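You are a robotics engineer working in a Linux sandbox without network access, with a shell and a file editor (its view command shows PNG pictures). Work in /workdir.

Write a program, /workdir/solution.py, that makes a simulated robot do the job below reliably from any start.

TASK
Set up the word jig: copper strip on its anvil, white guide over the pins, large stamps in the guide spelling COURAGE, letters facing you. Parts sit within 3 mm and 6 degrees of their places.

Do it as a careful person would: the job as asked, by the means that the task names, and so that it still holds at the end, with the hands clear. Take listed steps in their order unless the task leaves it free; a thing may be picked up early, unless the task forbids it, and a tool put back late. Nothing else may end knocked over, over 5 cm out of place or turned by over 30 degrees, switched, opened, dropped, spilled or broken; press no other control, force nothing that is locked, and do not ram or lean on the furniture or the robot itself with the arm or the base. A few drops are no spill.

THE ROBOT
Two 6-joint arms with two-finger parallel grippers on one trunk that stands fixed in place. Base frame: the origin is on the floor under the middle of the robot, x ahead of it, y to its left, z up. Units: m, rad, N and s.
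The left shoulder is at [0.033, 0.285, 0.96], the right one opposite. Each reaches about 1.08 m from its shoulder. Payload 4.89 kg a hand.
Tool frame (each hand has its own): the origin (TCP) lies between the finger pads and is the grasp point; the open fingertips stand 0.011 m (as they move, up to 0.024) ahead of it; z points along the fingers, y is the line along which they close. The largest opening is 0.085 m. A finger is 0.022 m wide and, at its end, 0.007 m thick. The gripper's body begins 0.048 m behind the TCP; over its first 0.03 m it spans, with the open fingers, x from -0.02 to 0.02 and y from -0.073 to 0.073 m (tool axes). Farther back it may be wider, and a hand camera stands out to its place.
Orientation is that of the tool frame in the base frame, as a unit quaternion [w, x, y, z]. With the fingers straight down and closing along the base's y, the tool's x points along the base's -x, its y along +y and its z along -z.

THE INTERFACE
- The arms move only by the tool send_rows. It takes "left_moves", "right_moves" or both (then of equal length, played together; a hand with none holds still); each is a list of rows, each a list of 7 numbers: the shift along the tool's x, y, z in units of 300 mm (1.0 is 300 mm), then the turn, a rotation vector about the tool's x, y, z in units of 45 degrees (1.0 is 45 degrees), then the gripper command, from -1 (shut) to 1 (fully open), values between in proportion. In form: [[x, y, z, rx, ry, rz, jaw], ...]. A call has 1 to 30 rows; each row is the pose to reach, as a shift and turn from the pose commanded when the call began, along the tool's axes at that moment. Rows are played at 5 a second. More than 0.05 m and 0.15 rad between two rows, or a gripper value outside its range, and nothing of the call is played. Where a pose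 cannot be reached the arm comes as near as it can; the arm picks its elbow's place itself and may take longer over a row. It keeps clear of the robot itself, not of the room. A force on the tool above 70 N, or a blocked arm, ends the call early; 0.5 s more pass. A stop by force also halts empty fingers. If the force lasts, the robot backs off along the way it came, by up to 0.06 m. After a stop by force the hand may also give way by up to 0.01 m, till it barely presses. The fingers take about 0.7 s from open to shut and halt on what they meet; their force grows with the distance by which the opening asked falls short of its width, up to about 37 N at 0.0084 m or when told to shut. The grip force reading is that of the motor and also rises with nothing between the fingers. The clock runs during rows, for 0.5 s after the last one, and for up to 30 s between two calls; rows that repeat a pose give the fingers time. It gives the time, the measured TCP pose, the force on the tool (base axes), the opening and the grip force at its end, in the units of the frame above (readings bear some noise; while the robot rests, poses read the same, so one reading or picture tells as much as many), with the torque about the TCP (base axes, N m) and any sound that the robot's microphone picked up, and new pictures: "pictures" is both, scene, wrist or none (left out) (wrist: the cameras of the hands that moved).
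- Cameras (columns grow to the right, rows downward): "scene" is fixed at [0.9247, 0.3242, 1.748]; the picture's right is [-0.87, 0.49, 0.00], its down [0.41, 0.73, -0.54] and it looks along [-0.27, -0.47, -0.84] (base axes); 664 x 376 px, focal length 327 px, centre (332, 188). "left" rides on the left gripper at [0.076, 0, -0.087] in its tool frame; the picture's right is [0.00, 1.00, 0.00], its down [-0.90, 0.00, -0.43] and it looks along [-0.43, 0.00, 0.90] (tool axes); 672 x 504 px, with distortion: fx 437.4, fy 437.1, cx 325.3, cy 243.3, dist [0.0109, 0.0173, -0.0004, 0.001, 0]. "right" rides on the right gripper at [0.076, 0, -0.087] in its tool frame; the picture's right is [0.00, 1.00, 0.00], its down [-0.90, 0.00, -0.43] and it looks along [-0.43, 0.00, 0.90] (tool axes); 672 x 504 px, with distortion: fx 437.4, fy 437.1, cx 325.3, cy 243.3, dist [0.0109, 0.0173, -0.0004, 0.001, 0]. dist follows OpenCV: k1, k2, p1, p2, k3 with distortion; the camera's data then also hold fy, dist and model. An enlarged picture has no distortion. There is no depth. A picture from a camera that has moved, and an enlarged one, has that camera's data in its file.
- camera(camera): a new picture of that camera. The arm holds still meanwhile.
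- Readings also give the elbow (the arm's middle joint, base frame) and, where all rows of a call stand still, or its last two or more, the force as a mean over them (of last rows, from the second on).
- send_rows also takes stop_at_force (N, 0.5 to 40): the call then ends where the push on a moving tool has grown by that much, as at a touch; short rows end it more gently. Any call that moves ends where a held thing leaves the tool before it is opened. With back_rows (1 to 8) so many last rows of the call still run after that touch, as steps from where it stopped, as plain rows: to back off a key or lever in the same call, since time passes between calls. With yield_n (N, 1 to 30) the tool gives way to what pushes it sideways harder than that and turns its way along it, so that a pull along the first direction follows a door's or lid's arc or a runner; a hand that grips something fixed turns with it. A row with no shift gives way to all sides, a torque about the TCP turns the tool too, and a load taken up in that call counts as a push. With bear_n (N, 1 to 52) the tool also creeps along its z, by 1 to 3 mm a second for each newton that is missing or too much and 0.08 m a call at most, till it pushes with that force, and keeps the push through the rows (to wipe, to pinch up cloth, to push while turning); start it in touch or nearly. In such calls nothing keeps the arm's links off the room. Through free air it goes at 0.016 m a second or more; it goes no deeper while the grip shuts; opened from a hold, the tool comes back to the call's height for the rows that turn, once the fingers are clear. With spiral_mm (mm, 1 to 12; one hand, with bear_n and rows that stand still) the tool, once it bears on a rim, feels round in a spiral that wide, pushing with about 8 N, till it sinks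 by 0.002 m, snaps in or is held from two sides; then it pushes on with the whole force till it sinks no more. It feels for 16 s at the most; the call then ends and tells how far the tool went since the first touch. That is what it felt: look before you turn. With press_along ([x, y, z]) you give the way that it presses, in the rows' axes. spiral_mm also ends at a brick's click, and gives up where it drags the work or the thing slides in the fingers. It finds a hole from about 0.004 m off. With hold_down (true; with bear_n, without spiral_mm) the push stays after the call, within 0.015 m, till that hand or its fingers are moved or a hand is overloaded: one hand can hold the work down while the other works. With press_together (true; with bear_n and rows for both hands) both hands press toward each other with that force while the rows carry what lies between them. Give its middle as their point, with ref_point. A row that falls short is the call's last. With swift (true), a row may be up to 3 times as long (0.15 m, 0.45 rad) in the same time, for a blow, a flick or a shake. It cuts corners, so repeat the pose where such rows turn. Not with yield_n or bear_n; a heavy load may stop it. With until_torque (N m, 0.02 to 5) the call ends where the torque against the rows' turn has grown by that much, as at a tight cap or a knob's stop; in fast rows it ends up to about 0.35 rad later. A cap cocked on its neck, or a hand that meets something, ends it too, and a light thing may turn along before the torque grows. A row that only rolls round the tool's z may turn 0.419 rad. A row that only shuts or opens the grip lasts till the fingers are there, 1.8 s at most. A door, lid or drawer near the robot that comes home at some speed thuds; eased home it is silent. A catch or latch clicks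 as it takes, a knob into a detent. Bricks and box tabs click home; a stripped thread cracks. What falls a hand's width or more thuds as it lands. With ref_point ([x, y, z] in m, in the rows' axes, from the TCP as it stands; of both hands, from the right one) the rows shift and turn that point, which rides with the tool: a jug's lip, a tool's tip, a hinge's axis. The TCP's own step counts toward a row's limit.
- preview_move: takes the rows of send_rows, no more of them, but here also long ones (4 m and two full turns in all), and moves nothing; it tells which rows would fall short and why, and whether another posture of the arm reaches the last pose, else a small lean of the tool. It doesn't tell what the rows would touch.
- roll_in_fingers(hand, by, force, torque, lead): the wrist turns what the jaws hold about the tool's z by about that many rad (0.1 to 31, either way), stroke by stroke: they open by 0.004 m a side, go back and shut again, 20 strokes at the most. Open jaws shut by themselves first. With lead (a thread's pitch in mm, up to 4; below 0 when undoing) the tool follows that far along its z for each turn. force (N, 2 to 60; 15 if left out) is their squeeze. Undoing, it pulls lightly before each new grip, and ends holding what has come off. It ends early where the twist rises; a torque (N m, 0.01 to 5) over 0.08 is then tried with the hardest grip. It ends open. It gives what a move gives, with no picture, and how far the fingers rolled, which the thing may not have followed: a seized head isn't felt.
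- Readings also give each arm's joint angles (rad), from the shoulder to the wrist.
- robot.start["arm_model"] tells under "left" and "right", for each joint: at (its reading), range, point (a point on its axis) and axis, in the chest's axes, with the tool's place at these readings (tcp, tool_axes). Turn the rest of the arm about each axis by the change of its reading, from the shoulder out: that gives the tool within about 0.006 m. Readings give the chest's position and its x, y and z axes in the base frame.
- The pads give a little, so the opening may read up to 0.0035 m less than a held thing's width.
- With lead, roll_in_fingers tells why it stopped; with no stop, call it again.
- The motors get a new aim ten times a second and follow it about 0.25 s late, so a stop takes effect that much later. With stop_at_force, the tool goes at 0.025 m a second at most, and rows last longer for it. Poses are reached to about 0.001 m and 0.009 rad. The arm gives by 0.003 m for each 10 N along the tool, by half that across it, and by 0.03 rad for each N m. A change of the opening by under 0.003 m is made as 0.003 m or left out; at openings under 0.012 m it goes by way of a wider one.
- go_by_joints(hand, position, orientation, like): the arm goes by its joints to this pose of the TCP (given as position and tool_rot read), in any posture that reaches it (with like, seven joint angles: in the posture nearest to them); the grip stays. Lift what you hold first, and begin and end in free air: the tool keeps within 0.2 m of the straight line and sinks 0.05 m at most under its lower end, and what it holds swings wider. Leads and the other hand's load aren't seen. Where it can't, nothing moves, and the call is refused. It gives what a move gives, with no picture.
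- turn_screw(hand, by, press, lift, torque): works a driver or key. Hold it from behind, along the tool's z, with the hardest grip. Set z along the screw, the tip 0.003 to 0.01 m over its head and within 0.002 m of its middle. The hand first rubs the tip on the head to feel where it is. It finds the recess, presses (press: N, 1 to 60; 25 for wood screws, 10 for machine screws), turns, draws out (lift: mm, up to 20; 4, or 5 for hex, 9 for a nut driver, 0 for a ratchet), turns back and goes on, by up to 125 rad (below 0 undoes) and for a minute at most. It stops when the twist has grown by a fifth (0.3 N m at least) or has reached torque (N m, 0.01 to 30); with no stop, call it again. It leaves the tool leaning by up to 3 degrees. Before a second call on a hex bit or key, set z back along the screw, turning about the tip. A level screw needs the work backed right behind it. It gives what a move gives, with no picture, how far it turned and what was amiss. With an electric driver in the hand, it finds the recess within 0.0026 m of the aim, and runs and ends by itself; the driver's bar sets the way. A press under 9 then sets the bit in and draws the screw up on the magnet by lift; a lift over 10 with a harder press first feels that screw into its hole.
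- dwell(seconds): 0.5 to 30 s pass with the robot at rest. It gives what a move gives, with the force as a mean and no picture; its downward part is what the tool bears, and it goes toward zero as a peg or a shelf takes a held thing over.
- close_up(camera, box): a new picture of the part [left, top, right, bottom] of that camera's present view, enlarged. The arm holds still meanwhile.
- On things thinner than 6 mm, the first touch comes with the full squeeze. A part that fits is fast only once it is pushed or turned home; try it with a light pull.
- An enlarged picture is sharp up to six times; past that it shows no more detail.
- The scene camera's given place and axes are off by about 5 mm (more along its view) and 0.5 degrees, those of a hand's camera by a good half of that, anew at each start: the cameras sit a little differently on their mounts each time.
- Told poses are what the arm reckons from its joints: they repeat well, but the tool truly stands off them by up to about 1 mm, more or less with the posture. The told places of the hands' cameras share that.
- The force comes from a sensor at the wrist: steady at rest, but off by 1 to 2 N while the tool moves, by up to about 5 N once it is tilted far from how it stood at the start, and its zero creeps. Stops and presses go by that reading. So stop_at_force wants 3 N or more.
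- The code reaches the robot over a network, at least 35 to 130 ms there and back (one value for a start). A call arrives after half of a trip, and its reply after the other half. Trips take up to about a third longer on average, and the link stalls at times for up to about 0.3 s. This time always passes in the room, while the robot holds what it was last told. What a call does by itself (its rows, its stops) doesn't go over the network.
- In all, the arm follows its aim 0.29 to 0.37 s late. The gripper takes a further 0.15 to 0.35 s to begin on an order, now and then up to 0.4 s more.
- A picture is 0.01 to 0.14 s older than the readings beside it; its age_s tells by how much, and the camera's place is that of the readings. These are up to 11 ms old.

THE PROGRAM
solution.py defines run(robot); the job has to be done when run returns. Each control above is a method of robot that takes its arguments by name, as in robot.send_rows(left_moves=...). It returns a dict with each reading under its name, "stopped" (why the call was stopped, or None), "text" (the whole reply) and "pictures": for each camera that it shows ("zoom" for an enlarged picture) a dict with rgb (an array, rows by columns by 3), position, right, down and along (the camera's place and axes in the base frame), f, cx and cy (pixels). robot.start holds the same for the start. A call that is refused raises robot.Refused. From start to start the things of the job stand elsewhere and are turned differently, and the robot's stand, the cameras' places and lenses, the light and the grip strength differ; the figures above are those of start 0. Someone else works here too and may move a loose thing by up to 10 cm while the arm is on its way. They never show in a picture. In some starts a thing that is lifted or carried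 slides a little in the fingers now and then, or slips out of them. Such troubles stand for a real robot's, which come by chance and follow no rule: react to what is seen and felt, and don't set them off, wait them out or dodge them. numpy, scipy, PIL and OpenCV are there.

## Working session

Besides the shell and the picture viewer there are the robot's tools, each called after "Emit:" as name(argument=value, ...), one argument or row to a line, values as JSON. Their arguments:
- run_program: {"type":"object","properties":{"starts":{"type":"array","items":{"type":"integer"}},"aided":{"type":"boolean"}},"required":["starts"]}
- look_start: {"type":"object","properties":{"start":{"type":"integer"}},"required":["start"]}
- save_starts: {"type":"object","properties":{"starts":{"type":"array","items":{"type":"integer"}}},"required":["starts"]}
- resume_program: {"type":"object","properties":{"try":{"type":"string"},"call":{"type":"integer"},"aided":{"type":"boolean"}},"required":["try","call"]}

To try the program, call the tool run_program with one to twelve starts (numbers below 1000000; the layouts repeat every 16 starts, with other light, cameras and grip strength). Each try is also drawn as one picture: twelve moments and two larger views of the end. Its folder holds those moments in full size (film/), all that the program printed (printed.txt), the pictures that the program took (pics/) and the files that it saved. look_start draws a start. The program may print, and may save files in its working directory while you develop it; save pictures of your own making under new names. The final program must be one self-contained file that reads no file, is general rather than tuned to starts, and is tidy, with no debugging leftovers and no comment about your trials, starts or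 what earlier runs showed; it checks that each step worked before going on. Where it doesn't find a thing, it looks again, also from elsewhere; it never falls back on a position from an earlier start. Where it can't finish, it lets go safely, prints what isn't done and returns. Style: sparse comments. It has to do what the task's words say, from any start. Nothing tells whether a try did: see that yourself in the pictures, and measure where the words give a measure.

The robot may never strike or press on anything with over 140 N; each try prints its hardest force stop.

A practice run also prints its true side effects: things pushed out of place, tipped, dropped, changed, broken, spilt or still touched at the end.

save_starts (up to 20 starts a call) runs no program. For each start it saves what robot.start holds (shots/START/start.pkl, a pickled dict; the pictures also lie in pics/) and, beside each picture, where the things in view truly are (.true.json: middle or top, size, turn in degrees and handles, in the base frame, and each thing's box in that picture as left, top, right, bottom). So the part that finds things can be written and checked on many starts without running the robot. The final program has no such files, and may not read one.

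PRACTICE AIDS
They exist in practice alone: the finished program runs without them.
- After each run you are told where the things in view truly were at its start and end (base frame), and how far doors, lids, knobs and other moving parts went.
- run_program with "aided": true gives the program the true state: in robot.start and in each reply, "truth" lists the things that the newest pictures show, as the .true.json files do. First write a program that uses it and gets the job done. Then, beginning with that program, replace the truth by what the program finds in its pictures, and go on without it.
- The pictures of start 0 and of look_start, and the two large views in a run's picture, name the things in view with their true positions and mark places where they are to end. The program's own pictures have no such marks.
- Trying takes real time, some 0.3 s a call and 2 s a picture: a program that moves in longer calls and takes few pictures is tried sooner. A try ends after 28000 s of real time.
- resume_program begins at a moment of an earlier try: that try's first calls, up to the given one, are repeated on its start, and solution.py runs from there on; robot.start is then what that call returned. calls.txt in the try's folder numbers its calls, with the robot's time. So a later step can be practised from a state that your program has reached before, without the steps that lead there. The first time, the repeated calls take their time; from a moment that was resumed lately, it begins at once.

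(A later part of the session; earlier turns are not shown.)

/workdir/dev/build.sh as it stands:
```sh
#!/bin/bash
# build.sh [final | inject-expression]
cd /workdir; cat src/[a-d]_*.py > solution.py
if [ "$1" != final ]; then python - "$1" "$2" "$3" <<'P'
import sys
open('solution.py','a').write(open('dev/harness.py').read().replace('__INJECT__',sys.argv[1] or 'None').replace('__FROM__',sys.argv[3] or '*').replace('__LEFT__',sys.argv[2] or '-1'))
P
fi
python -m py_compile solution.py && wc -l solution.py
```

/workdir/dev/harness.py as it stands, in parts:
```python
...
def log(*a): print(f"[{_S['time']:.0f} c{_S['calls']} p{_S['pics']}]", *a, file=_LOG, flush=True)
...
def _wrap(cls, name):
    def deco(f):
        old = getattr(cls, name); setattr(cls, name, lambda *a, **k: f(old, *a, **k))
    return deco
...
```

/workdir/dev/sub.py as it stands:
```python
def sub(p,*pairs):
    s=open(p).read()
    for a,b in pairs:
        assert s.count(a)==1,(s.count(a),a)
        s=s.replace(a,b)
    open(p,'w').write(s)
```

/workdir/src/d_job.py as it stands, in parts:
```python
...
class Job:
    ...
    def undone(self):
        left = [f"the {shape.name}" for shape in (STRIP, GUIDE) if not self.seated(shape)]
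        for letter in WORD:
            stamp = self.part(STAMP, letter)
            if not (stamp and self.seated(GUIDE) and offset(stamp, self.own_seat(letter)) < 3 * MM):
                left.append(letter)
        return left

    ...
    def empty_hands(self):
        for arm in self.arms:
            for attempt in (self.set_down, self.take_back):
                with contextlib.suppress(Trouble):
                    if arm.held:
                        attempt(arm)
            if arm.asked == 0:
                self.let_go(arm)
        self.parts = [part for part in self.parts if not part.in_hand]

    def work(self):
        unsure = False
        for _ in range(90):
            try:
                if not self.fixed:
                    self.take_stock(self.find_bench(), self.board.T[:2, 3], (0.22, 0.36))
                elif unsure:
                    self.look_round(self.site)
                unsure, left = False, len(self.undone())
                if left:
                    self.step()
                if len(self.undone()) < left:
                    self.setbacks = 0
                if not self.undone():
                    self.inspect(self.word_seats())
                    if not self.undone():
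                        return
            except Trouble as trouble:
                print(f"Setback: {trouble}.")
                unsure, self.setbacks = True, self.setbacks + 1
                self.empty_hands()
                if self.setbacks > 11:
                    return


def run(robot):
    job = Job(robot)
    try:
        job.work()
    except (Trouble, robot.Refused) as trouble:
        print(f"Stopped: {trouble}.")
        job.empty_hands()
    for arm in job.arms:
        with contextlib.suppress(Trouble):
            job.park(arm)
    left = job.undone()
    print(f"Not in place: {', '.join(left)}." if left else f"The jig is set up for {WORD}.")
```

```bash
cd /workdir && cat src/b_vision.py
```

```text
# ---------------------------------------------------------------- seeing

EDGE_FLOOR = 0.012 ** 2
LEGIBLE = 0.78


def edge_field(rgb):
    """Relative contrast per pixel: two channels for twice its direction, one for its energy."""
    smooth = cv2.GaussianBlur(rgb, (0, 0), 0.9)
    scale = 1 / (8 * (cv2.GaussianBlur(rgb.mean(2), (0, 0), 4) + 40)[..., None])
    gx, gy = cv2.Sobel(smooth, -1, 1, 0) * scale, cv2.Sobel(smooth, -1, 0, 1) * scale
    a, b = (gx * gx - gy * gy).mean(2), (2 * gx * gy).mean(2)
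    return np.dstack([a, b, np.hypot(a, b)])


class Frame:
    def __init__(self, T=np.eye(4)):
        self.T = T.copy()


class Body(Frame):
    """A thing whose pose is in the base frame or, while it is in a hand, in that hand's tool frame."""

    def __init__(self, shape, T=np.eye(4), in_hand=False):
        super().__init__(T)
        self.shape, self.in_hand, self.letter = shape, in_hand, None


class View(Frame):
    """A picture. T is the tool's true pose and mount.T the camera's true place on the tool."""

    def __init__(self, picture, T, mount, hand=None):
        super().__init__(T)
        self.told, self.mount, self.hand = T, mount, hand
        self.f, self.centre = picture["f"], np.array([picture["cx"], picture["cy"]])
        self.rgb = np.asarray(picture["rgb"], np.float32)
        self.size = np.array(self.rgb.shape[1::-1])
        self.edges = np.dstack([edge_field(self.rgb), np.ones(self.rgb.shape[:2], np.float32)])
        self.edge_floor = max(EDGE_FLOOR, 6 * np.median(self.edges[..., 2]))

    def from_body(self, body):
        return inv(self.mount.T) @ (body.T if body.in_hand else inv(self.T) @ body.T)

    def project(self, points):
        return self.f * points[..., :2] / np.maximum(points[..., 2:], 1e-3) + self.centre

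    def sample(self, image, pixels):
        pixels = np.asarray(pixels, np.float32)
        return cv2.remap(image, pixels.reshape(len(pixels), -1, 2), None, cv2.INTER_LINEAR)

    def without(self, bodies):
        """A copy in which the edges that these bodies account for don't count."""
        counts = np.ones(self.rgb.shape[:2], np.float32)
        for body in bodies:
            samples = self.visible_edges(body, bodies)
            if len(samples):
                along = samples[:, 1] * 0.7 * body.shape.spacing * MM
                ends = apply(self.from_body(body), np.stack([samples[:, 0] - along, samples[:, 0] + along], 1))
                thickness = int(2.6 * MM * self.f / np.median(ends[..., 2])) + 1
                cv2.polylines(counts, np.int32(np.rint(self.project(ends))), False, 0, thickness)
        other = copy.copy(self)
        other.edges = np.dstack([self.edges[..., :3], counts])
        return other

    def covered_by(self, body):
        mask = np.zeros(self.rgb.shape[:2], np.uint8)
        for centre, half in body.shape.boxes:
            pixels = self.project(apply(self.from_body(body), centre + CORNERS * half))
            cv2.fillConvexPoly(mask, cv2.convexHull(np.int32(np.rint(pixels))), 1)
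        return mask > 0

    def shows(self, points, blockers):
        """Which points, given in the camera's frame, are in the picture with nothing in front."""
        pixels = self.project(points)
        seen = (points[:, 2] > 0.02) & (pixels > 3).all(1) & (pixels < self.size - 4).all(1)
        for body in blockers:
            T = inv(self.from_body(body))
            rays = (points @ T[:3, :3].T)[:, None] + 1e-12
            middle = (body.shape.boxes[:, 0] - T[:3, 3]) / rays
            reach = (body.shape.boxes[:, 1] - 0.4 * MM) / np.abs(rays)
            enter, leave = (middle - reach).max(2), (middle + reach).min(2)
            seen &= ~((0 < enter) & (enter < leave) & (enter < 1)).any(1)
        return seen

    def shows_roughly(self, grid, others, step):
        """The same for a grid of points, tried at every step-th one."""
        sizes = grid.shape[:-1]
        coarse = grid[np.ix_(*(np.minimum(np.arange(0, n, step) + step // 2, n - 1) for n in sizes))]
        seen = self.shows(coarse.reshape(-1, 3), {self.hand, *others} - {None}).reshape(coarse.shape[:-1])
        return seen[np.ix_(*(np.arange(n) // step for n in sizes))]

    def visible_edges(self, body, others):
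        T = self.from_body(body)
        samples = np.concatenate([body.shape.samples, LETTER_EDGES[body.letter]]) if body.letter else body.shape.samples
        eye = unit(inv(T)[:3, 3] - samples[:, 0])
        samples = samples[(samples[:, 2:] * eye[:, None]).sum(2).max(1) > 0.05]
        blockers = {body, *others, self.hand} - {None, body if len(body.shape.boxes) == 1 else None}
        return samples[self.shows(apply(T, samples[:, 0]), blockers)]

    def match_edges(self, T, samples, spread):
        """Per sample: the plane through the eye and its edge, the way to the picture's edge, and its weight."""
        points = apply(T, samples[:, 0])
        planes = unit(np.cross(points, samples[:, 1] @ T[:3, :3].T) + 1e-12)
        normals = unit(planes[:, :2])
        metres = points[:, 2] / self.f * np.linalg.norm(planes[:, :2], axis=1)
        width = np.maximum(spread / metres, 0.8)
        reach = int(min(2.5 * np.median(width) + 2, 45))
        steps = np.arange(-reach, reach + 1)
        field = self.sample(self.edges, self.project(points)[:, None] + steps[:, None] * normals[:, None])
        nx, ny = normals.T[..., None]
        energy = np.maximum((field[..., 0] * (nx * nx - ny * ny) + field[..., 1] * 2 * nx * ny
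                             - 0.7 * field[..., 2]) / 0.3, 0)
        slope = np.sqrt(energy)
        before, here, after = slope[:, :-2], slope[:, 1:-1], slope[:, 2:]
        peak = (here > before) & (here >= after)
        offset = steps[1:-1] + peak * (after - before) / (2 * np.maximum(2 * here - before - after, 1e-9))
        strength = peak * field[:, 1:-1, 3] * here ** 2 / (here ** 2 + self.edge_floor)
        odds = strength * np.exp(-0.5 * (offset / width[:, None]) ** 2)
        total = odds.sum(1) + 1e-9
        return planes, (odds * offset).sum(1) / total * metres, total / (total + 0.2), odds.max(1)


def looseness(mm, degrees):
    return np.r_[np.broadcast_to(mm, 3) * MM, np.broadcast_to(degrees, 3) * DEG] + 1e-7


def fit(views, bodies, free, others=(), spread=2 * MM, priors=None):
    """Moves the free frames ({frame: looseness}) till the bodies' edges lie on those of the pictures."""
    priors = {**{frame: frame.T for frame in free}, **(priors or {})}
    column = {frame: slice(6 * i, 6 * i + 6) for i, frame in enumerate(free)}
    stiffness = np.concatenate(list(free.values())) ** -2.0
    for width in np.geomspace(spread, 0.35 * MM, 3):
        pairs = [(view, body, view.visible_edges(body, [*bodies, *others]))
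                 for view in views for body in bodies]
        pairs += [(view, view.hand, view.visible_edges(view.hand, [*bodies, *others]))
                  for view in views if view.mount in free]
        for _ in range(4):
            H = np.diag(stiffness)
            g = stiffness * np.concatenate([twist(inv(frame.T) @ priors[frame]) for frame in free])
            for view, body, samples in pairs:
                if not len(samples):
                    continue
                T = view.from_body(body)
                planes, error, weight, _ = view.match_edges(T, samples, width)
                points = apply(T, samples[:, 0])
                chain = [(body, inv(T), 1), (view.mount, np.eye(4), -1)]
                chain += [] if body.in_hand else [(view, view.mount.T, -1)]
                J = np.zeros((len(samples), len(g)))
                for frame, into, sign in chain:
                    if frame in free:
                        normal = planes @ into[:3, :3].T
                        J[:, column[frame]] = sign * np.c_[normal, np.cross(apply(into, points), normal)]
                weight = weight / (0.8 * MM) ** 2
                H += J.T @ (J * weight[:, None])
                g += J.T @ (error * weight)
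            step = np.linalg.solve(H, g)
            for frame in free:
                frame.T = frame.T @ untwist(1.3 * step[column[frame]])


def support(views, body, others=(), spread=0.5 * MM):
    """The share of the body's visible edges that the pictures bear out."""
    found, expected = 0, 10
    for view in views:
        samples, T = view.visible_edges(body, others), view.from_body(body)
        if len(samples):
            found += view.match_edges(T, samples, spread)[3].sum()
            expected += np.maximum(view.sample(view.edges, view.project(apply(T, samples[:, 0])))[..., 3], 0.4).sum()
    return found / expected


def has_its_colour(views, body, others):
    """Whether the strip is redder than what lies beside it; the other parts are told by their edges."""
    if body.shape is not STRIP:
        return True
    grid = np.array([(x, y, 1) for x in (-0.5, 0.5, -1.7, 1.7) for y in np.linspace(-0.9, 0.9, 30)]) * body.shape.half
    on, beside = [[0]], [[0]]
    for view in views:
        points = apply(view.from_body(body), grid)
        seen = view.shows(points, {view.hand, *others} - {None})
        colour = body.shape.colour(*view.sample(view.rgb, view.project(points))[:, 0].T + 10)
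        on.append(colour[:60][seen[:60]])
        beside.append(colour[60:][seen[60:]])
    return np.median(np.concatenate(on)) > 1.3 * np.median(np.concatenate(beside))


def search_flat(views, shape, rest, height, middle, span, cell, others=(), odds=lambda points: 1):
    """Likely poses of a thing that lies like `rest` with its top at `height`, best first."""
    half = np.abs(rest[:3, :3]) @ shape.half
    xs, ys = (np.arange(-s - half.max(), s + half.max(), cell) + m for m, s in zip(middle, span))
    grid = np.dstack([*np.meshgrid(xs, ys), np.full((len(ys), len(xs)), height)])
    maps = np.zeros((len(ys), len(xs), 4), np.float32)
    for view in views:
        points = apply(inv(view.T @ view.mount.T), grid)
        seen = view.shows_roughly(points, others, 4)
        rgb = view.sample(view.rgb, view.project(points))
        edges = edge_field(rgb)
        edges = edges[..., :2] / (edges[..., 2:] + 4 * EDGE_FLOOR)
        maps += np.dstack([edges, shape.colour(*np.moveaxis(rgb + 10, 2, 0)), seen]) * seen[..., None]
    seen = np.minimum(maps[..., 3], 1)
    a, b, colour = (cv2.GaussianBlur(maps[..., i] / np.maximum(maps[..., 3], 1), (0, 0), 0.8) for i in range(3))

    reach = int(np.hypot(*half[:2]) / cell) + 8
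    plane = np.dstack(np.meshgrid(*[np.arange(-reach, reach + 1) * cell] * 2))
    top = shape.samples @ rest[:3, :3].T
    top = top[(top[:, 2:, 2].max(1) > 0.9) & (np.abs(top[:, 0, 2] - half[2]) < 3 * MM)]
    best, best_yaw = np.zeros(seen.shape), np.zeros(seen.shape)
    for yaw in np.arange(-90, 90, 3) * DEG:
        spin = turn(Z * yaw)[:2, :2]
        outside = (np.abs(plane @ spin) - half[:2]).max(2)
        means = []
        for area in (outside < 0, (outside > cell) & (outside < 6 * cell)):
            kernel = np.float32(area / area.sum())
            means.append(correlate(colour, kernel) / np.maximum(correlate(seen, kernel), 0.01))
        contrast = np.clip((means[0] - means[1]) / (means[0] + means[1] + 1e-6) / 0.3, -1, 1)
        columns, rows = np.round(top[:, 0, :2] @ spin.T / cell).astype(int).T + reach
        angle = 2 * (np.arctan2(top[:, 1, 1], top[:, 1, 0]) + yaw)
        lines = 0
        for field, part in ((a, np.cos(angle)), (b, np.sin(angle))):
            kernel = np.zeros(outside.shape, np.float32)
            np.add.at(kernel, (rows, columns), -part / len(top))
            lines = lines + correlate(field, kernel)
        score = np.maximum(lines, 0) * (0.5 + contrast)
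        best, best_yaw = np.maximum(best, score), np.where(score > best, yaw, best_yaw)
    return [(score, shift(*grid[i] - Z * half[2]) @ turn(Z * best_yaw[i]) @ rest)
            for score, i in peaks(best * odds(grid), grid, half.max() / 2, 3)]


def search_tilted(views, shape, floor, middle, span, others, odds):
    """Likely poses of a long thing that may point any way, best first."""
    length, width = 2 * np.sort(shape.half)[:0:-1]
    cell = width / 3
    axes = [np.arange(m - s, m + s, cell) for m, s in zip(middle, span)] + [np.arange(floor, floor + 0.15, cell)]
    grid = np.stack(np.meshgrid(*axes, indexing="ij"), -1)
    sums = np.zeros((*grid.shape[:3], 3), np.float32)
    for view in views:
        eye = view.T @ view.mount.T
        pixels = width * view.f * -eye[2, 2] / (eye[2, 3] - floor - 0.015)
        signs = np.maximum(ridge_map(view, pixels), steel_map(view, pixels, others) if shape is STAMP else 0)
        points = apply(inv(eye), grid)
        signs = view.sample(signs, view.project(points)).reshape(grid.shape[:3])
        sums += signs[..., None] ** (0, 1, 2) * view.shows_roughly(points, others, 2)[..., None]
    count, total, squares = np.moveaxis(sums, 3, 0)
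    volume = np.sqrt(np.maximum(total ** 2 - squares, 0) / (count * (count - 1) + 1))  # pairs of views must agree
    room = grid[..., 2] - floor
    for body in others:
        local = apply(inv(body.T), grid)
        for centre, half in body.shape.boxes:
            room = np.minimum(room, (np.abs(local - centre) - half).max(3))
    volume[room < shape.half.min() - 3 * MM] = 0

    probes = np.r_[np.linspace(-0.42, 0.42, 9), -0.68, 0.68] * length / cell
    reach = int(probes.max()) + 1
    padded, resting = np.pad(volume, reach), np.pad(room < width / 2 + 1.5 * cell, reach)
    aims = [turn(Z * yaw * DEG) @ turn(X * pitch * DEG) for pitch in (0, 10, 20, 32, 45, 58, 72, 89)
            for yaw in np.arange(0, 360 if pitch else 180, 8 / np.cos(pitch * DEG))]
    best, best_aim = np.zeros_like(volume), np.zeros(volume.shape, int)
    for index, aim in enumerate(aims):
        starts = np.round(probes[:, None] * aim[:3, 1]).astype(int) + reach
        *along, before, after = [tuple(slice(a, a + n) for a, n in zip(start, volume.shape)) for start in starts]
        score = sum(padded[at] for at in along) / len(along) - 0.2 * (padded[before] + padded[after])
        score *= resting[along[0]] | resting[along[4]]
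        best_aim[score > best] = index
        best = np.maximum(best, score)
    return [(score, shift(*grid[i]) @ aims[best_aim[i]] @ shape.lying)
            for score, i in peaks(best * odds(grid), grid, length / 4, 10)]


def ridge_map(view, width):
    """How much each pixel looks like the middle between two sharp edges that many pixels apart."""
    a, b, energy, counts = np.moveaxis(view.edges, 2, 0)
    heading, slope = np.arctan2(b, a) / 2, np.sqrt(energy)
    pixels, normals = np.dstack(np.meshgrid(*map(np.arange, view.size))), np.dstack([np.cos(heading), np.sin(heading)])
    beside = {step: view.sample(slope, pixels + step * normals) for step in (-3, -1, 1, 3)}
    sharpness = np.maximum(slope - (beside[-3] + beside[3]) / 2, 0) ** 2
    lines = (slope >= beside[-1]) * (slope > beside[1]) * counts * sharpness / (sharpness + view.edge_floor)
    plane = np.dstack(np.meshgrid(*[np.arange(-int(1.4 * width), int(1.4 * width) + 1)] * 2)) / width
    ridges = np.zeros_like(lines)
    for angle in np.arange(0, 180, 15) * DEG:
        across, along = np.moveaxis(plane @ turn(Z * angle)[:2, :2], 2, 0)
        parallel = np.float32(lines * np.clip((np.cos(2 * (heading - angle)) - 0.7) / 0.2, 0, 1))
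        for apart in (0.55, 0.8):
            flanks = [correlate(parallel, np.float32((np.abs(across - offset) < 0.25) & (np.abs(along) < 0.8)))
                      for offset in (-apart, apart)]
            ridges = np.maximum(ridges, np.clip(np.minimum(*flanks) / (1.6 * width), 0, 1))
    return ridges


def steel_map(view, width, others):
    """How much each pixel looks like a dark bar that wide in front of the blue board or the white guide."""
    behind = np.full(view.rgb.shape[:2], None)
    for body in sorted(others, key=lambda body: body.T[2, 3]):
        behind[view.covered_by(body)] = body.shape
    colour = np.log(cv2.GaussianBlur(view.rgb, (0, 0), 0.8) + 8)
    if (behind == BOARD).any():
        colour -= np.median(colour[behind == BOARD], 0)
    greyish = np.abs(colour[..., 0] - colour[..., 2] - 0.45) < 0.32
    steel = (colour.mean(2) < 0.3) & ((behind == GUIDE) | (behind == BOARD) & greyish)
    return np.clip(2 * cv2.GaussianBlur(np.float32(steel), (0, 0), width / 3) - 0.7, 0, 1)


def correlate(image, kernel):
    return cv2.filter2D(image, -1, kernel, borderType=cv2.BORDER_CONSTANT)


def peaks(scores, grid, apart, count):
    for _ in range(count):
        i = np.unravel_index(scores.argmax(), scores.shape)
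        yield scores[i], i
        scores = np.where(np.linalg.norm(grid - grid[i], axis=-1) < apart, 0, scores)


def best_fit(views, body, guesses, loose, others, spread=3 * MM, prior=None):
    """Fits the body from several first guesses, leaves it at the best fit and tells its support."""
    results = []
    for guess in guesses:
        body.T = guess
        fit(views, [body], {body: loose}, others, spread, None if prior is None else {body: prior})
        doubt = 0 if prior is None else 0.015 * np.linalg.norm(twist(inv(prior) @ body.T) / loose)
        results.append((support(views, body, others) - doubt, body.T))
    score, body.T = max(results, key=lambda result: result[0])
    return score


def locate(views, body, others, loose):
    """Fits a long thing whose roll, ends and place along its length are all uncertain."""
    axis = np.eye(3)[body.shape.half.argmax()]
    best_fit(views, body, [body.T @ turn(axis * roll * DEG) for roll in body.shape.rolls], loose, others)
    ends = [np.eye(4), turn(X * np.pi)] if body.shape is STAMP else [np.eye(4)]
    slid = [body.T @ shift(*axis * along * MM) @ end for along in np.arange(-38, 39, 2) for end in ends]
    obstacles = Obstacles(others)
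    slid.sort(key=lambda T: (obstacles.overlap(body.shape, T) > 5 * MM)
              - support(views, Body(body.shape, T), others, 1.2 * MM))
    return best_fit(views, body, slid[:3], loose, others, 2 * MM)


TYPEFACE = """
.....+++++..... ............... ..++.......++.. ..++++++++..... ......+++...... ............... ..+++++++++++..
...+########... ....+#####+.... .+##+.....+##+. .##########+... .....+####..... ....++####+.... .+###########..
..+##########.. ...#########... .+##+.....+##+. .###########+.. .....#####..... ...#########... .+##########+..
..###+...+###+. ..####+.+####.. .+##+.....+##+. .###+....+###.. .....#####+.... ..+###+++####.. .+###..........
.+###......##+. .+###.....###+. .+##+.....+##+. .###+.....###.. ....+##+###.... ..###.....+##.. .+###..........
.###+.......... .+##......+##+. .+##+.....+##+. .###+.....###.. ....###.+##.... .+##+.......... .+###..........
.###........... .###.......###. .+##+.....+##+. .+##+....+###.. ...+##+.+##+... .+##........... .+##########+..
.###........... .###.......###. .+##+.....+##+. .###########... ...+##...###... .###....#####+. .+##########+..
.###........... .###.......###. .+##+.....+##+. .+#########.... ...###+++###... .+##....######. .+###+++++++...
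.###+.......... .+##+.....+##+. .+##+.....+##+. .+##+..+###.... ..+#########+.. .+##+.....+##+. .+###..........
.+###......##+. .+###.....###+. .+###.....###+. .+##+...+##+... ..###########.. ..###......###. .+###..........
..###+....###+. ..####+.+###+.. ..###+...+###.. .+##+....###+.. ..###.....###.. ..+###++++###+. .+###..........
..+##########.. ...#########... ..+#########+.. .+##+....+###.. .+##+.....+##+. ...#########+.. .+###########+.
...+########... ....+#####+.... ...+#######+... .+##+.....###+. .###.......###. ....+#####+.... .+###########+.
.....+++++..... ............... .....++++...... ..++.......++.. ..+........+++. ............... ..+++++++++++..
""".split()


def glyph(letter):
    rows = TYPEFACE[WORD.index(letter)::len(WORD)]
    cells = np.pad(np.float32([[".+#".index(cell) for cell in row] for row in rows]), 1)
    return cv2.GaussianBlur(cv2.resize(cells, None, fx=2, fy=2), (0, 0), 0.8)


def letter_edges(letter):
    """The outline of a letter on a stamp's head, and the ends of the pale label on its front."""
    shape = Shape(letter, 1.5)
    for z in (20, 32):
        shape.edge((-5, -4.3, z), (-5, 4.3, z), -X)
    drawn = np.uint8(cv2.resize(glyph(letter), None, fx=5, fy=5) > 1)
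    for contour in cv2.findContours(drawn, cv2.RETR_LIST, cv2.CHAIN_APPROX_NONE)[0]:
        columns, rows = ((len(drawn) - 1) / 2 - contour[::26, 0].T) / 20
        shape.outline(np.c_[rows, columns, np.full(len(rows), 37.5)])
    return shape.samples


GLYPHS = {(letter, k): np.rot90(glyph(letter), k).copy()
          for letter in WORD for k in range(2 if letter == "O" else 4)}
LETTER_EDGES = {letter: letter_edges(letter) for letter in WORD}


def patch(view, body, others, middle, right, down, count):
    """Brightness of a square on a body's face and its size in pixels, or None if it isn't in plain view."""
    steps = (np.arange(count) - (count - 1) / 2) * 0.25 * MM
    T = view.from_body(body)
    points = apply(T, middle * MM + steps[None, :, None] * right + steps[:, None, None] * down)
    facing = unit(points.mean((0, 1))) @ T[:3, :3] @ np.cross(right, down)
    inner = points[count // 5:-count // 5:3, count // 5:-count // 5:3].reshape(-1, 3)
    if facing < 0.25 or view.shows(inner, {view.hand, *others} - {None, body}).mean() < 0.8:
        return None
    return view.sample(view.rgb, view.project(points)).mean(2), facing * np.ptp(steps) * view.f / T[2, 3]


def read_stamp(views, stamp, others):
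    """Names the stamp and turns its frame to its letter; False if its head shows none of the word's."""
    tops = [patch(view, stamp, others, 37.5 * Z, -Y, -X, 44) for view in views]
    tops = [(image, pixels) for image, pixels in filter(None, tops) if pixels > 14]
    if not tops:
        return False
    images, pixels = zip(*tops)
    match = {key: np.average([cv2.matchTemplate(image, drawn, cv2.TM_CCOEFF_NORMED).max() for image in images],
                             weights=np.square(pixels))
             for key, drawn in GLYPHS.items()}
    letter, k = max(match, key=match.get)
    if match[letter, k] < LEGIBLE:
        return False
    if letter == "O":
        k = max(range(4), key=lambda j: label_votes(views, stamp, others, j) + (j == 0) + match["O", j % 2])
    stamp.letter, stamp.T = letter, stamp.T @ QUARTERS[k]
    return True


def label_votes(views, stamp, others, k):
    """Evidence for the pale label, which marks the letter's front, on the stamp's k-th side."""
    out, across = -QUARTERS[k][:3, 0], -QUARTERS[k][:3, 1]
    votes = 0
    for view in views:
        label, shaft = (patch(view, stamp, others, 5 * out + z * Z, across, -Z, 28) for z in (26, 12))
        if label and shaft:
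            votes += label[1] * (1 if np.percentile(label[0], 70) > 1.8 * np.percentile(shaft[0], 70) else -1)
    return votes
```

```bash
cd /workdir && cat dev/harness.py; cat dev/brief.sh dev/log.sh dev/cut.sh; df -h /workdir | tail -1; ls
```

```text
# ======== DEV HARNESS
import pickle, time as _time, traceback
def drops(**p):
    def f(seed, n, part):
        rng = np.random.default_rng([seed, n]); j = _S['job']; here = [a for a in j.arms if a.held][0].T @ part.T
        seat = j.own_seat(part.letter) if part.letter else j.jig.T
        length = np.abs(seat - here)[:2, 3].sum() + {STAMP: 0.085, STRIP: 0.14, GUIDE: 0.09}[part.shape]
        if j.setbacks == 0 and rng.random() < p.get(part.shape.name, 0): return rng.uniform(0.03, length)
    return f
INJECT = __INJECT__
_S = dict(truth=[], time=0.0, pics=0, dumps=[], job=None, lifts=0, calls=0)
_LOG = open('log.txt', 'w')
np.set_printoptions(suppress=True, linewidth=200, precision=1, legacy='1.25')
def log(*a): print(f"[{_S['time']:.0f} c{_S['calls']} p{_S['pics']}]", *a, file=_LOG, flush=True)
_NAMES = {'strip': ('copper strip',), 'guide': ('stamp guide',), 'stamp': ('large letter stamp', 'spare letter stamp'), 'jig': ('word jig',)}
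def _err(shape, T):
    c = [o for o in _S['truth'] if o['name'] in _NAMES.get(shape.name, ())]
    d = twist(T); mine = f"{(d[:3]/MM).round(0)} r{(d[3:]/DEG).round(0)}"
    if not c: return mine
    o = min(c, key=lambda o: np.linalg.norm(T[:3, 3] - o['centre']))
    return f"{mine} err{((T[:3,3]-o['centre'])/MM).round(1)} true yaw {o['yaw']} tilt {o['tilt']}"
class _Robot:
    def __init__(s, r): s._r = r; s.start = r.start; s.Refused = r.Refused
    def __getattr__(s, n):
        f = getattr(s._r, n)
        def g(**k):
            r = f(**k); _S['calls'] += 1
            _S['time'] = r.get('time', _S['time'])
            if r.get('pictures'):
                _S['pics'] += 1
                if 'truth' in r: _S['truth'] = r['truth']; _S['recent'] = (_S.get('recent', []) + [r['truth']])[-6:]
            if r.get('stopped') and 'as was asked' not in r['stopped']: log('STOPPED', r['stopped'])
            if n == 'send_rows' and ('short' in r['text'] or 'reach' in r['text']): log('TEXT', [l[:200] for l in r['text'].split('\n') if 'short' in l or 'reach' in l])
            return r
        return g
def _snap(b): return dict(shape=b.shape.name, T=b.T.copy(), in_hand=b.in_hand, letter=b.letter)
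def _vsnap(v): return dict(pic=getattr(v, 'pic', None), T=v.T.copy(), told=v.told, mount=v.mount.T.copy(), opening=getattr(v, 'opening', None), f=v.f, centre=v.centre)
def _dump(tag, views, body, **k):
    j = _S['job']; _S['dumps'].append(dict(tag=tag, views=[_vsnap(v) for v in views], body=body, known=[_snap(b) for b in j.fixed + j.parts], truth=_S['truth'], recent=_S.get('recent'), calls=_S['calls'], **k))
def _wrap(cls, name):
    def deco(f):
        old = getattr(cls, name); setattr(cls, name, lambda *a, **k: f(old, *a, **k))
    return deco
@_wrap(Arm, 'view')
def _(old, arm, *a):
    v = old(arm, *a); v.pic = _S['pics']; v.opening = arm.opening; return v
@_wrap(Job, 'find_bench')
def _(old, j):
    _S['job'] = j; v = old(j)
    log('bench', _err(JIG, j.jig.T @ shift(z=0.0255)), 'support', round(support(v, j.board, [j.jig]), 2), round(support(v, j.jig, [j.board]), 2), [(twist(inv(a.told_mount) @ a.mount.T) / np.repeat([MM, DEG], 3)) for a in j.arms]); return v
@_wrap(Job, 'confirm')
def _(old, j, views, part):
    _S['reads'] = []; b = _snap(part); n = sum(len(v.visible_edges(part, j.known(part))) for v in views); s0 = support(views, part, j.known(part)); r = old(j, views, part)
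    _dump('confirm', views, b, after=_snap(part))
    log(' confirm', part.shape.name, part.letter or '', r, f"n{n} s{s0:.2f}>{support(views, part, j.known(part)):.2f}", 'moved', (twist(inv(b['T']) @ part.T) / np.repeat([MM, DEG], 3)), _err(part.shape, part.T), *_S['reads']); return r
@_wrap(Job, 'inspect')
def _(old, j, seats):
    _S['reads'] = []; old(j, seats)
    log('inspect', ' '.join(_S['reads']), '=>', [(s.letter, round(twist(inv(t) @ s.T)[5] / DEG), round(offset(s, t) / MM, 1)) if s else None for s, t in ((j.stamp_in(t), t) for t in seats)])
_read = read_stamp
def read_stamp(views, stamp, others):
    tops = [(i, p) for i, p in filter(None, [patch(v, stamp, others, 37.5 * Z, -Y, -X, 44) for v in views]) if p > 14]
    m = sorted(((np.average([cv2.matchTemplate(i, g, cv2.TM_CCOEFF_NORMED).max() for i, _ in tops], weights=[p * p for _, p in tops]), k[0]) for k, g in GLYPHS.items()), reverse=True) if tops else [(0, '-')]
    s = support(views, stamp, others); b = _snap(stamp); r = _read(views, stamp, others); _dump('read', views, b, after=_snap(stamp), score=m[0][0])
    _S.setdefault('reads', []).append(f"{m[0][1]}:{m[0][0]:.2f}/s{s:.2f}"); return r
@_wrap(Job, 'examine')
def _(old, j, part):
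    _S['reads'] = []; T = part.T; r = old(j, part)
    log(' examine', part.shape.name, part.letter or '', r, ' '.join(_S['reads']), 'from', (T[:3, 3] / MM).round(), 'to', _err(part.shape, part.T), 'axis', (part.T[:3, 2 if part.shape is STAMP else 1] * 100).round()); return r
@_wrap(Job, 'find')
def _(old, j, shape, views, middle, span):
    _dump('find', views, None, shape=shape.name, middle=middle, span=span); t = _time.time(); r = old(j, shape, views, middle, span)
    r or log('find', shape.name, r, f"{_time.time()-t:.0f}s"); return r
_best, _locate = best_fit, locate
def best_fit(*a, **k):
    _S['score'] = _best(*a, **k); return _S['score']
def locate(views, body, others, loose):
    b = _snap(body); r = _locate(views, body, others, loose)
    if loose[0] < 4 * MM: _dump('close', views, b, after=_snap(body), score=r); _S.setdefault('reads', []).append(f'fit{r:.2f}')
    return r
@_wrap(Job, 'plan')
def _(old, j, part, goals, limit=np.inf):
    t = _time.time(); r = old(j, part, goals, limit)
    if limit == HANDY: return r
    if r:
        arm, g, goal = r; T = part.T @ g.T
        log('plan', part.shape.name, part.letter or '', arm.side, f"cost {g.cost:.1f} open {g.opening/MM:.0f} depth {np.linalg.norm(g.approach)/MM-12:.0f} z", (T[:3, 2] * 100).round(), 'cam', (T[:3, 0] * 100).round(), 'tip', (inv(part.T) @ T @ shift(z=fingertip(g.width)))[:3, 3] / MM, 'goal', (goal[:3, 3] / MM).round(), f"{_time.time()-t:.1f}s")
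    else: log('plan', part.shape.name, 'none', f"{_time.time()-t:.1f}s")
    return r
@_wrap(Job, 'refit_held')
def _(old, j, arm):
    b = _snap(arm.held); v = old(j, arm); _dump('held', [v], b, after=_snap(arm.held), tool=arm.T)
    log(' held', arm.held.shape.name, f"jig{len(v.visible_edges(j.jig, j.fixed + j.parts))}/{support([v], j.jig, j.fixed + j.parts):.2f} s{_S['score']:.2f} w{arm.opening/MM:.1f} moved", twist(inv(b['T']) @ arm.held.T) / np.repeat([MM, DEG], 3), _err(arm.held.shape, arm.T @ arm.held.T)); return v
@_wrap(Arm, 'feel')
def _(old, arm, target, force):
    r = old(arm, target, force)
    if not r: log('  felt', force, 'short by', (arm.T - target)[:3, 3] / MM)
    return r
@_wrap(Job, 'pick')
def _(old, j, arm, part, grip):
    r = old(j, arm, part, grip)
    if r:
        _S['lifts'] += 1; _S['dist'] = 0
        _S['drop_at'] = INJECT(_S['seed'], _S['lifts'], part) if INJECT else None
    return r
@_wrap(Arm, 'play')
def _(old, arm, poses, **k):
    if arm.held and _S.get('drop_at') is not None:
        last = arm.T
        for i, T in enumerate(poses):
            _S['dist'] += gap(last, T)[0]; last = T
            if _S['dist'] > _S['drop_at']:
                _S['drop_at'] = None; log('INJECTED DROP', arm.held.shape.name)
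                if i: old(arm, poses[:i], **k)
                held, arm.held = arm.held, None
                if held.shape is STAMP:
                    a = np.random.default_rng([_S['seed'], _S['calls']]).uniform(0, 2 * np.pi); R = turn(np.array([np.cos(a), np.sin(a), 0]) * 0.11)
                    poses = [shift(*T[:3, 3]) @ R @ shift(*-T[:3, 3]) @ T for T in poses]; old(arm, poses[i:i + 1] * 2)
                arm.asked = arm.opening + 0.006; old(arm, poses[i:i + 1] + [poses[min(i + 1, len(poses) - 1)]] * 3); arm.asked = 0; old(arm, [arm.T] * 4); arm.held = held
                return old(arm, [arm.T])
    return old(arm, poses, **k)
@_wrap(Job, 'empty_hands')
def _(old, j):
    old(j)
    _S['hard'] = (0 if j.setbacks == 1 else _S.get('hard', 0)) + ('slipped' not in _S.get('said', ''))
    if _S['hard'] > 2: j.setbacks = 99
@_wrap(Job, 'candidates')
def _(old, j, shape, *a):
    r = old(j, shape, *a); tr = [o['centre'] for t in _S.get('recent', []) for o in t if o['name'] in _NAMES[shape.name]] or [[9, 9, 9]]
    log('candidates', shape.name, *[f"{s:.2f}@{np.linalg.norm(np.array(tr) - p.T[:3, 3], axis=1).min() / MM:.0f}" for s, p in r[:4]]); return r
@_wrap(Arm, 'play')
def _(old, arm, poses, **k):
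    r = old(arm, poses, **k)
    if r and not k and not arm.is_at(poses[-1], 7 * MM): log('  lag', arm.side, len(poses), 'rows', np.round(np.array(gap(arm.T, poses[-1])) / (MM, DEG), 1), (arm.T[:3, 3] / MM).round())
    return r
class _Enough(Exception): pass
@_wrap(Job, 'step')
def _(old, j):
    if len(j.undone()) <= __LEFT__: raise _Enough
    old(j)
@_wrap(Job, 'follow_bench')
def _(old, j, views):
    b = [(x.T, support(views, x, j.known(x))) for x in j.fixed]; old(j, views)
    log(' bench', *[f"s{s:.2f} {np.round(np.array(gap(T, x.T)) / (MM, DEG), 1)}" for x, (T, s) in zip(j.fixed, b)])
@_wrap(Job, 'work')
def _(old, j):
    t = j.robot.start['time']
    if t > 0:
        import glob, re
        for f in sorted(glob.glob('/workdir/runs/__FROM__/calls.txt')):
            L = [l.split() for l in open(f)]; N = [int(l[0]) for l in L if abs(float(l[1]) - t) < 0.06]
            if N: break
        d = f[:-9]; known = [x for x in pickle.load(open(d + 'dumps.pkl', 'rb')) if x['calls'] > N[0]][0]['known']
        shapes = {s.name: s for s in (BOARD, JIG, STRIP, GUIDE, STAMP)}; B = []
        for b in known:
            B.append(Body(shapes[b['shape']], b['T'])); B[-1].letter = b['letter']
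        j.board, j.jig = j.fixed = B[:2]; j.parts = B[2:]; j.table.T = shift(*j.board.T[:3, 3]); _S['job'] = j
        line = [l for l in open(d + 'log.txt') if 'support' in l][0]
        for arm, m in zip(j.arms, re.findall(r'array\(\[(.*?)\]\)', line)):
            arm.mount.T = arm.told_mount @ untwist(np.array(eval(m)) * np.repeat([MM, DEG], 3))
        arm = min(j.arms, key=lambda a: a.T[2, 3]); j.site = arm.T[:3, 3]; j.setbacks = 1
        log('resumed', d, N[0]); j.look_round(j.site)
    old(j)
_run = run
def run(robot):
    _S['truth'] = robot.start.get('truth', []); _S['seed'] = int(robot.start['pictures']['left']['rgb'].astype(np.int64).sum() % 100000) if robot.start['time'] == 0 else 1; t = _time.time()
    import builtins
    globals()['print'] = lambda *a, **k: (builtins.print(*a, **k), k or _S.update(said=str(a)) or builtins.print(f"[{_S['time']:.0f} c{_S['calls']}] >>>", *a, file=_LOG, flush=True))
    R = _Robot(robot)
    if robot.start['time'] > 0:
        base = pickle.load(open('/workdir/shots/0/start.pkl', 'rb'))
        R.start = {**base, **robot.start, 'pictures': {s: R.camera(camera=s)['pictures'][s] for s in ('left', 'right')}}
    try: _run(R)
    except _Enough: print('enough')
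    except Exception: print(traceback.format_exc()[-900:])
    finally:
        log('end', f"{_time.time()-t:.0f}s real, cpu {_time.process_time():.0f}"); pickle.dump(_S['dumps'], open('dumps.pkl', 'wb'))
#!/bin/bash
# setbacks other than slips, with the lines before them
for f in "$@"; do echo "== $f drops $(grep -c 'slipped out' /workdir/runs/$f/log.txt) $(grep -E 'Not in place|set up for|enough' /workdir/runs/$f/log.txt | cut -c1-80)"; grep -v -E "inspect|STOPPED stopped in row| bench s" /workdir/runs/$f/log.txt | grep -P -B${B:-3} "Setback: (?!the stamp slipped)|find \w+ False|examine.*False|lag|Traceback" | sed -E 's/^\[[0-9]+ (c[0-9]+) p[0-9]+\]/\1/; s/moved \[0\. 0\. 0\. 0\. 0\. 0\.\] //; s/\. +/ /g; s/\.\]/]/g; s/ +/ /g; s/\[ /[/g; s/true yaw/y/' | cut -c1-180 | head -${N:-24}; done
#!/bin/bash
cat /workdir/runs/$1/log.txt | grep -v -E "inspect|STOPPED stopped in row" | sed -E 's/^\[[0-9]+ (c[0-9]+) p[0-9]+\]/\1/; s/moved \[0\. 0\. 0\. 0\. 0\. 0\.\] //; s/\. +/ /g; s/\.\]/]/g; s/ +/ /g; s/\[ /[/g; s/true yaw/y/' | cut -c1-170
#!/bin/bash
# cut.sh RUN from to
awk -v a=$2 -v b=$3 '{c=substr($2,2)+0} c>=a&&c<=b' /workdir/runs/$1/log.txt | grep -v -E "inspect|confirm strip +True n0| bench s|confirm guide +True" | sed -E 's/^\[[0-9]+ (c[0-9]+)( p[0-9]+)?\]/\1/; s/moved \[0\. 0\. 0\. 0\. 0\. 0\.\] //; s/\. +/ /g; s/\.\]/]/g; s/ +/ /g; s/\[ /[/g; s/true yaw/y/; s/; the commanded pose.*//; s/out of reach, approached as far as the arm can//' | cut -c1-${W:-175}
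/dev/vda        252G  3.5G   78G   5% /
__pycache__
dev
pics
runs
shots
solution.py
src
start0
tmp
```

```bash
cd /workdir && python - <<'E'
exec(open('dev/sub.py').read())
sub('src/d_job.py',
("""                with contextlib.suppress(Trouble):
                    if arm.held:""","""                with contextlib.suppress(Trouble, self.robot.Refused):
                    if arm.held:"""),
("""            except Trouble as trouble:
                print(f"Setback: {trouble}.")""","""            except (Trouble, self.robot.Refused) as trouble:
                print(f"Setback: {trouble}.")"""),
("""    except (Trouble, robot.Refused) as trouble:
        print(f"Stopped: {trouble}.")
        job.empty_hands()
    for arm in job.arms:
        with contextlib.suppress(Trouble):""","""    except Exception as error:
        print(f"Stopped: {error!r}.")
        job.empty_hands()
    for arm in job.arms:
        with contextlib.suppress(Trouble, robot.Refused):"""))
sub('dev/harness.py',
("""    if len(j.undone()) <= __LEFT__: raise _Enough""","""    if len(j.undone()) <= __LEFT__: raise _Enough"""),
("class _Enough(Exception): pass","class _Enough(BaseException): pass"),
("""@_wrap(Job, 'empty_hands')
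def _(old, j):
    old(j)""","""@_wrap(Job, 'empty_hands')
def _(old, j):
    import sys
    if not isinstance(sys.exc_info()[1], Trouble): log(traceback.format_exc()[-900:]); print(traceback.format_exc()[-900:])
    old(j)"""))
E
dev/build.sh 'drops(stamp=0.7)'
```

```text
1644 solution.py
```

Emit:
run_program(
  starts=[85,86,87,88],
  aided=true,
)

```text
start 85: the program ran to its end; ended at 1047 s after 561 calls; force stops 0; side effects: none; picture: runs/030_start85/film.png
truly, at the start (base frame, m): copper strip middle [0.69, -0.158, 0.822], turned -90.0 degrees; stamp guide middle [0.626, -0.115, 0.817], turned -88.0 degrees; large letter stamp middle [0.78, 0.274, 0.846], turned -90.0 degrees; large letter stamp middle [0.78, -0.142, 0.846], turned -90.0 degrees; large letter stamp middle [0.78, -0.206, 0.846], turned -90.0 degrees; large letter stamp middle [0.78, -0.174, 0.846], turned -90.0 degrees; large letter stamp middle [0.78, 0.306, 0.846], turned -90.0 degrees; large letter stamp middle [0.78, 0.21, 0.846], turned -90.0 degrees; large letter stamp middle [0.78, 0.242, 0.846], turned -90.0 degrees; spare letter stamp middle [0.78, -0.11, 0.846], turned -90.0 degrees; word jig middle [0.695, 0.05, 0.842], turned -90.0 degrees; blue work board middle [0.735, 0.05, 0.815], turned -90.0 degrees
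truly, at the end (base frame, m): copper strip middle [0.695, 0.05, 0.838], turned -90.0 degrees; stamp guide middle [0.695, 0.05, 0.857], turned -90.0 degrees; large letter stamp middle [0.695, 0.104, 0.876], turned -90.0 degrees; large letter stamp middle [0.695, 0.086, 0.876], turned -90.0 degrees; large letter stamp middle [0.695, 0.068, 0.876], turned -90.0 degrees; large letter stamp middle [0.695, 0.05, 0.876], turned -90.0 degrees; large letter stamp middle [0.695, 0.032, 0.876], turned -90.0 degrees; large letter stamp middle [0.696, 0.014, 0.876], turned -90.0 degrees; large letter stamp middle [0.695, -0.004, 0.876], turned -90.0 degrees
truly, parts that move: silverware drawer slides from 0 (shut) to 330 (open) mm: 0 at the start, 0 to 0 on the way, 0 at the end; silver blank length turns from 0 (shut) to 75 (open) degrees: 0 at the start, 0 to 0 on the way, 0 at the end; tool drawer slides from 0 (shut) to 330 (open) mm: 0 at the start, 0 to 0 on the way, 0 at the end; silver blank length turns from 0 (shut) to 75 (open) degrees: 0 at the start, 0 to 0 on the way, 0 at the end; silver blank length turns from 0 (shut) to 75 (open) degrees: 0 at the start, 0 to 0 on the way, 0 at the end; silver blank length turns from 0 (shut) to 75 (open) degrees: 0 at the start, 0 to 0 on the way, 0 at the end
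Setback: the stamp slipped out of the fingers.
Setback: the stamp slipped out of the fingers.
Setback: the stamp slipped out of the fingers.
The jig is set up for COURAGE.

start 86: the program ran to its end; ended at 990 s after 548 calls; force stops 0; side effects: none; picture: runs/030_start86/film.png
truly, at the start (base frame, m): copper strip middle [0.74, -0.208, 0.822], turned -90.0 degrees; stamp guide middle [0.845, 0.0, 0.821], turned -90.0 degrees; large letter stamp middle [0.83, 0.224, 0.846], turned -90.0 degrees; large letter stamp middle [0.83, -0.192, 0.846], turned -90.0 degrees; large letter stamp middle [0.83, -0.256, 0.846], turned -90.0 degrees; large letter stamp middle [0.83, -0.224, 0.846], turned -90.0 degrees; large letter stamp middle [0.83, 0.256, 0.846], turned -90.0 degrees; large letter stamp middle [0.83, 0.16, 0.846], turned -90.0 degrees; large letter stamp middle [0.83, 0.192, 0.846], turned -90.0 degrees; spare letter stamp middle [0.83, -0.16, 0.846], turned -90.0 degrees; word jig middle [0.745, 0.0, 0.842], turned -90.0 degrees; blue work board middle [0.785, 0.0, 0.815], turned -90.0 degrees
truly, at the end (base frame, m): copper strip middle [0.745, 0.0, 0.838], turned -90.0 degrees; stamp guide middle [0.745, 0.0, 0.857], turned -90.0 degrees; large letter stamp middle [0.745, 0.054, 0.876], turned -90.0 degrees; large letter stamp middle [0.746, 0.036, 0.876], turned -90.0 degrees; large letter stamp middle [0.746, 0.018, 0.876], turned -90.0 degrees; large letter stamp middle [0.745, 0.001, 0.876], turned -90.0 degrees; large letter stamp middle [0.745, -0.018, 0.876], turned -90.0 degrees; large letter stamp middle [0.745, -0.036, 0.876], turned -90.0 degrees; large letter stamp middle [0.745, -0.054, 0.876],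 turned -90.0 degrees
truly, parts that move: silverware drawer slides from 0 (shut) to 330 (open) mm: 0 at the start, 0 to 0 on the way, 0 at the end; silver blank length turns from 0 (shut) to 75 (open) degrees: 0 at the start, 0 to 0 on the way, 0 at the end; tool drawer slides from 0 (shut) to 330 (open) mm: 0 at the start, 0 to 0 on the way, 0 at the end; silver blank length turns from 0 (shut) to 75 (open) degrees: 0 at the start, 0 to 0 on the way, 0 at the end; silver blank length turns from 0 (shut) to 75 (open) degrees: 0 at the start, 0 to 0 on the way, 0 at the end; silver blank length turns from 0 (shut) to 75 (open) degrees: 0 at the start, 0 to 0 on the way, 0 at the end
Setback: the stamp slipped out of the fingers.
Setback: the stamp slipped out of the fingers.
Setback: the stamp slipped out of the fingers.
The jig is set up for COURAGE.

start 87: the program ran to its end; ended at 1566 s after 786 calls; force stops 0; side effects: none; picture: runs/030_start87/film.png
truly, at the start (base frame, m): copper strip middle [0.79, -0.108, 0.822], turned -90.0 degrees; stamp guide middle [0.895, 0.1, 0.821], turned -90.0 degrees; large letter stamp middle [0.88, 0.324, 0.846], turned -90.0 degrees; large letter stamp middle [0.88, -0.092, 0.846], turned -90.0 degrees; large letter stamp middle [0.88, -0.156, 0.846], turned -90.0 degrees; large letter stamp middle [0.88, -0.124, 0.846], turned -90.0 degrees; large letter stamp middle [0.88, 0.356, 0.846], turned -90.0 degrees; large letter stamp middle [0.88, 0.26, 0.846], turned -90.0 degrees; large letter stamp middle [0.88, 0.292, 0.846], turned -90.0 degrees
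truly, at the end (base frame, m): stamp guide middle [0.795, 0.099, 0.857], turned -90.0 degrees; large letter stamp middle [0.795, 0.153, 0.876], turned -90.0 degrees; large letter stamp middle [0.795, 0.136, 0.876], turned -90.0 degrees; large letter stamp middle [0.795, 0.117, 0.876], turned -90.0 degrees; large letter stamp middle [0.795, 0.1, 0.876], turned -90.0 degrees; large letter stamp middle [0.795, 0.082, 0.876], turned -90.0 degrees; large letter stamp middle [0.795, 0.064, 0.876], turned -90.0 degrees; large letter stamp middle [0.795, 0.046, 0.876], turned -90.0 degrees
truly, parts that move: silver blank length turns from 0 (shut) to 75 (open) degrees: 0 at the start, 0 to 0 on the way, 0 at the end; silverware drawer slides from 0 (shut) to 330 (open) mm: 0 at the start, 0 to 0 on the way, 0 at the end; tool drawer slides from 0 (shut) to 330 (open) mm: 0 at the start, 0 to 0 on the way, 0 at the end; silver blank length turns from 0 (shut) to 75 (open) degrees: 0 at the start, 0 to 0 on the way, 0 at the end; silver blank length turns from 0 (shut) to 75 (open) degrees: 0 at the start, 0 to 0 on the way, 0 at the end
Setback: the guide slipped out of the fingers.
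Setback: the stamp slipped out of the fingers.
Setback: the stamp slipped out of the fingers.
Setback: the stamp slipped out of the fingers.
Setback: the stamp slipped out of the fingers.
Setback: the stamp slipped out of the fingers.
Setback: the stamp slipped out of the fingers.
The jig is set up for COURAGE.

start 88: the program ran to its end; ended at 1477 s after 783 calls; force stops 0; side effects: none; picture: runs/030_start88/film.png
truly, at the start (base frame, m): copper strip middle [0.69, -0.158, 0.822], turned -90.0 degrees; stamp guide middle [0.795, 0.05, 0.821], turned -90.0 degrees; large letter stamp middle [0.78, 0.274, 0.846], turned -90.0 degrees; large letter stamp middle [0.78, -0.142, 0.846], turned -90.0 degrees; large letter stamp middle [0.78, -0.206, 0.846], turned -90.0 degrees; large letter stamp middle [0.78, -0.174, 0.846], turned -90.0 degrees; large letter stamp middle [0.78, 0.306, 0.846], turned -90.0 degrees; large letter stamp middle [0.78, 0.21, 0.846], turned -90.0 degrees; large letter stamp middle [0.78, 0.242, 0.846], turned -90.0 degrees; spare letter stamp middle [0.78, -0.11, 0.846], turned -90.0 degrees; word jig middle [0.695, 0.05, 0.842], turned -90.0 degrees
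truly, at the end (base frame, m): copper strip middle [0.695, 0.05, 0.838], turned -90.0 degrees; stamp guide middle [0.695, 0.05, 0.857], turned -90.0 degrees; large letter stamp middle [0.695, 0.104, 0.876], turned -90.0 degrees; large letter stamp middle [0.695, 0.086, 0.876], turned -90.0 degrees; large letter stamp middle [0.695, 0.068, 0.876], turned -90.0 degrees; large letter stamp middle [0.695, 0.05, 0.876], turned -90.0 degrees; large letter stamp middle [0.695, 0.032, 0.876], turned -90.0 degrees; large letter stamp middle [0.695, 0.014, 0.876], turned -89.0 degrees; large letter stamp middle [0.76, 0.032, 0.814], turned 175.0 degrees
truly, parts that move: silverware drawer slides from 0 (shut) to 330 (open) mm: 0 at the start, 0 to 0 on the way, 0 at the end; silver blank length turns from 0 (shut) to 75 (open) degrees: 0 at the start, 0 to 0 on the way, 0 at the end; tool drawer slides from 0 (shut) to 330 (open) mm: 0 at the start, 0 to 0 on the way, 0 at the end; silver blank length turns from 0 (shut) to 75 (open) degrees: 0 at the start, 0 to 0 on the way, 0 at the end; silver blank length turns from 0 (shut) to 75 (open) degrees: 0 at the start, 0 to 0 on the way, 0 at the end; silver blank length turns from 0 (shut) to 75 (open) degrees: 0 at the start, 0 to 0 on the way, 0 at the end
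Setback: the stamp slipped out of the fingers.
Setback: the stamp slipped out of the fingers.
Setback: the stamp slipped out of the fingers.
Setback: the stamp slipped out of the fingers.
Setback: the stamp slipped out of the fingers.
Setback: the stamp is no longer where it was.
Setback: the stamp slipped out of the fingers.
Setback: something is in the way of the fingers at the stamp.
Setback: something is in the way of the fingers at the stamp.
Not in place: E.
```

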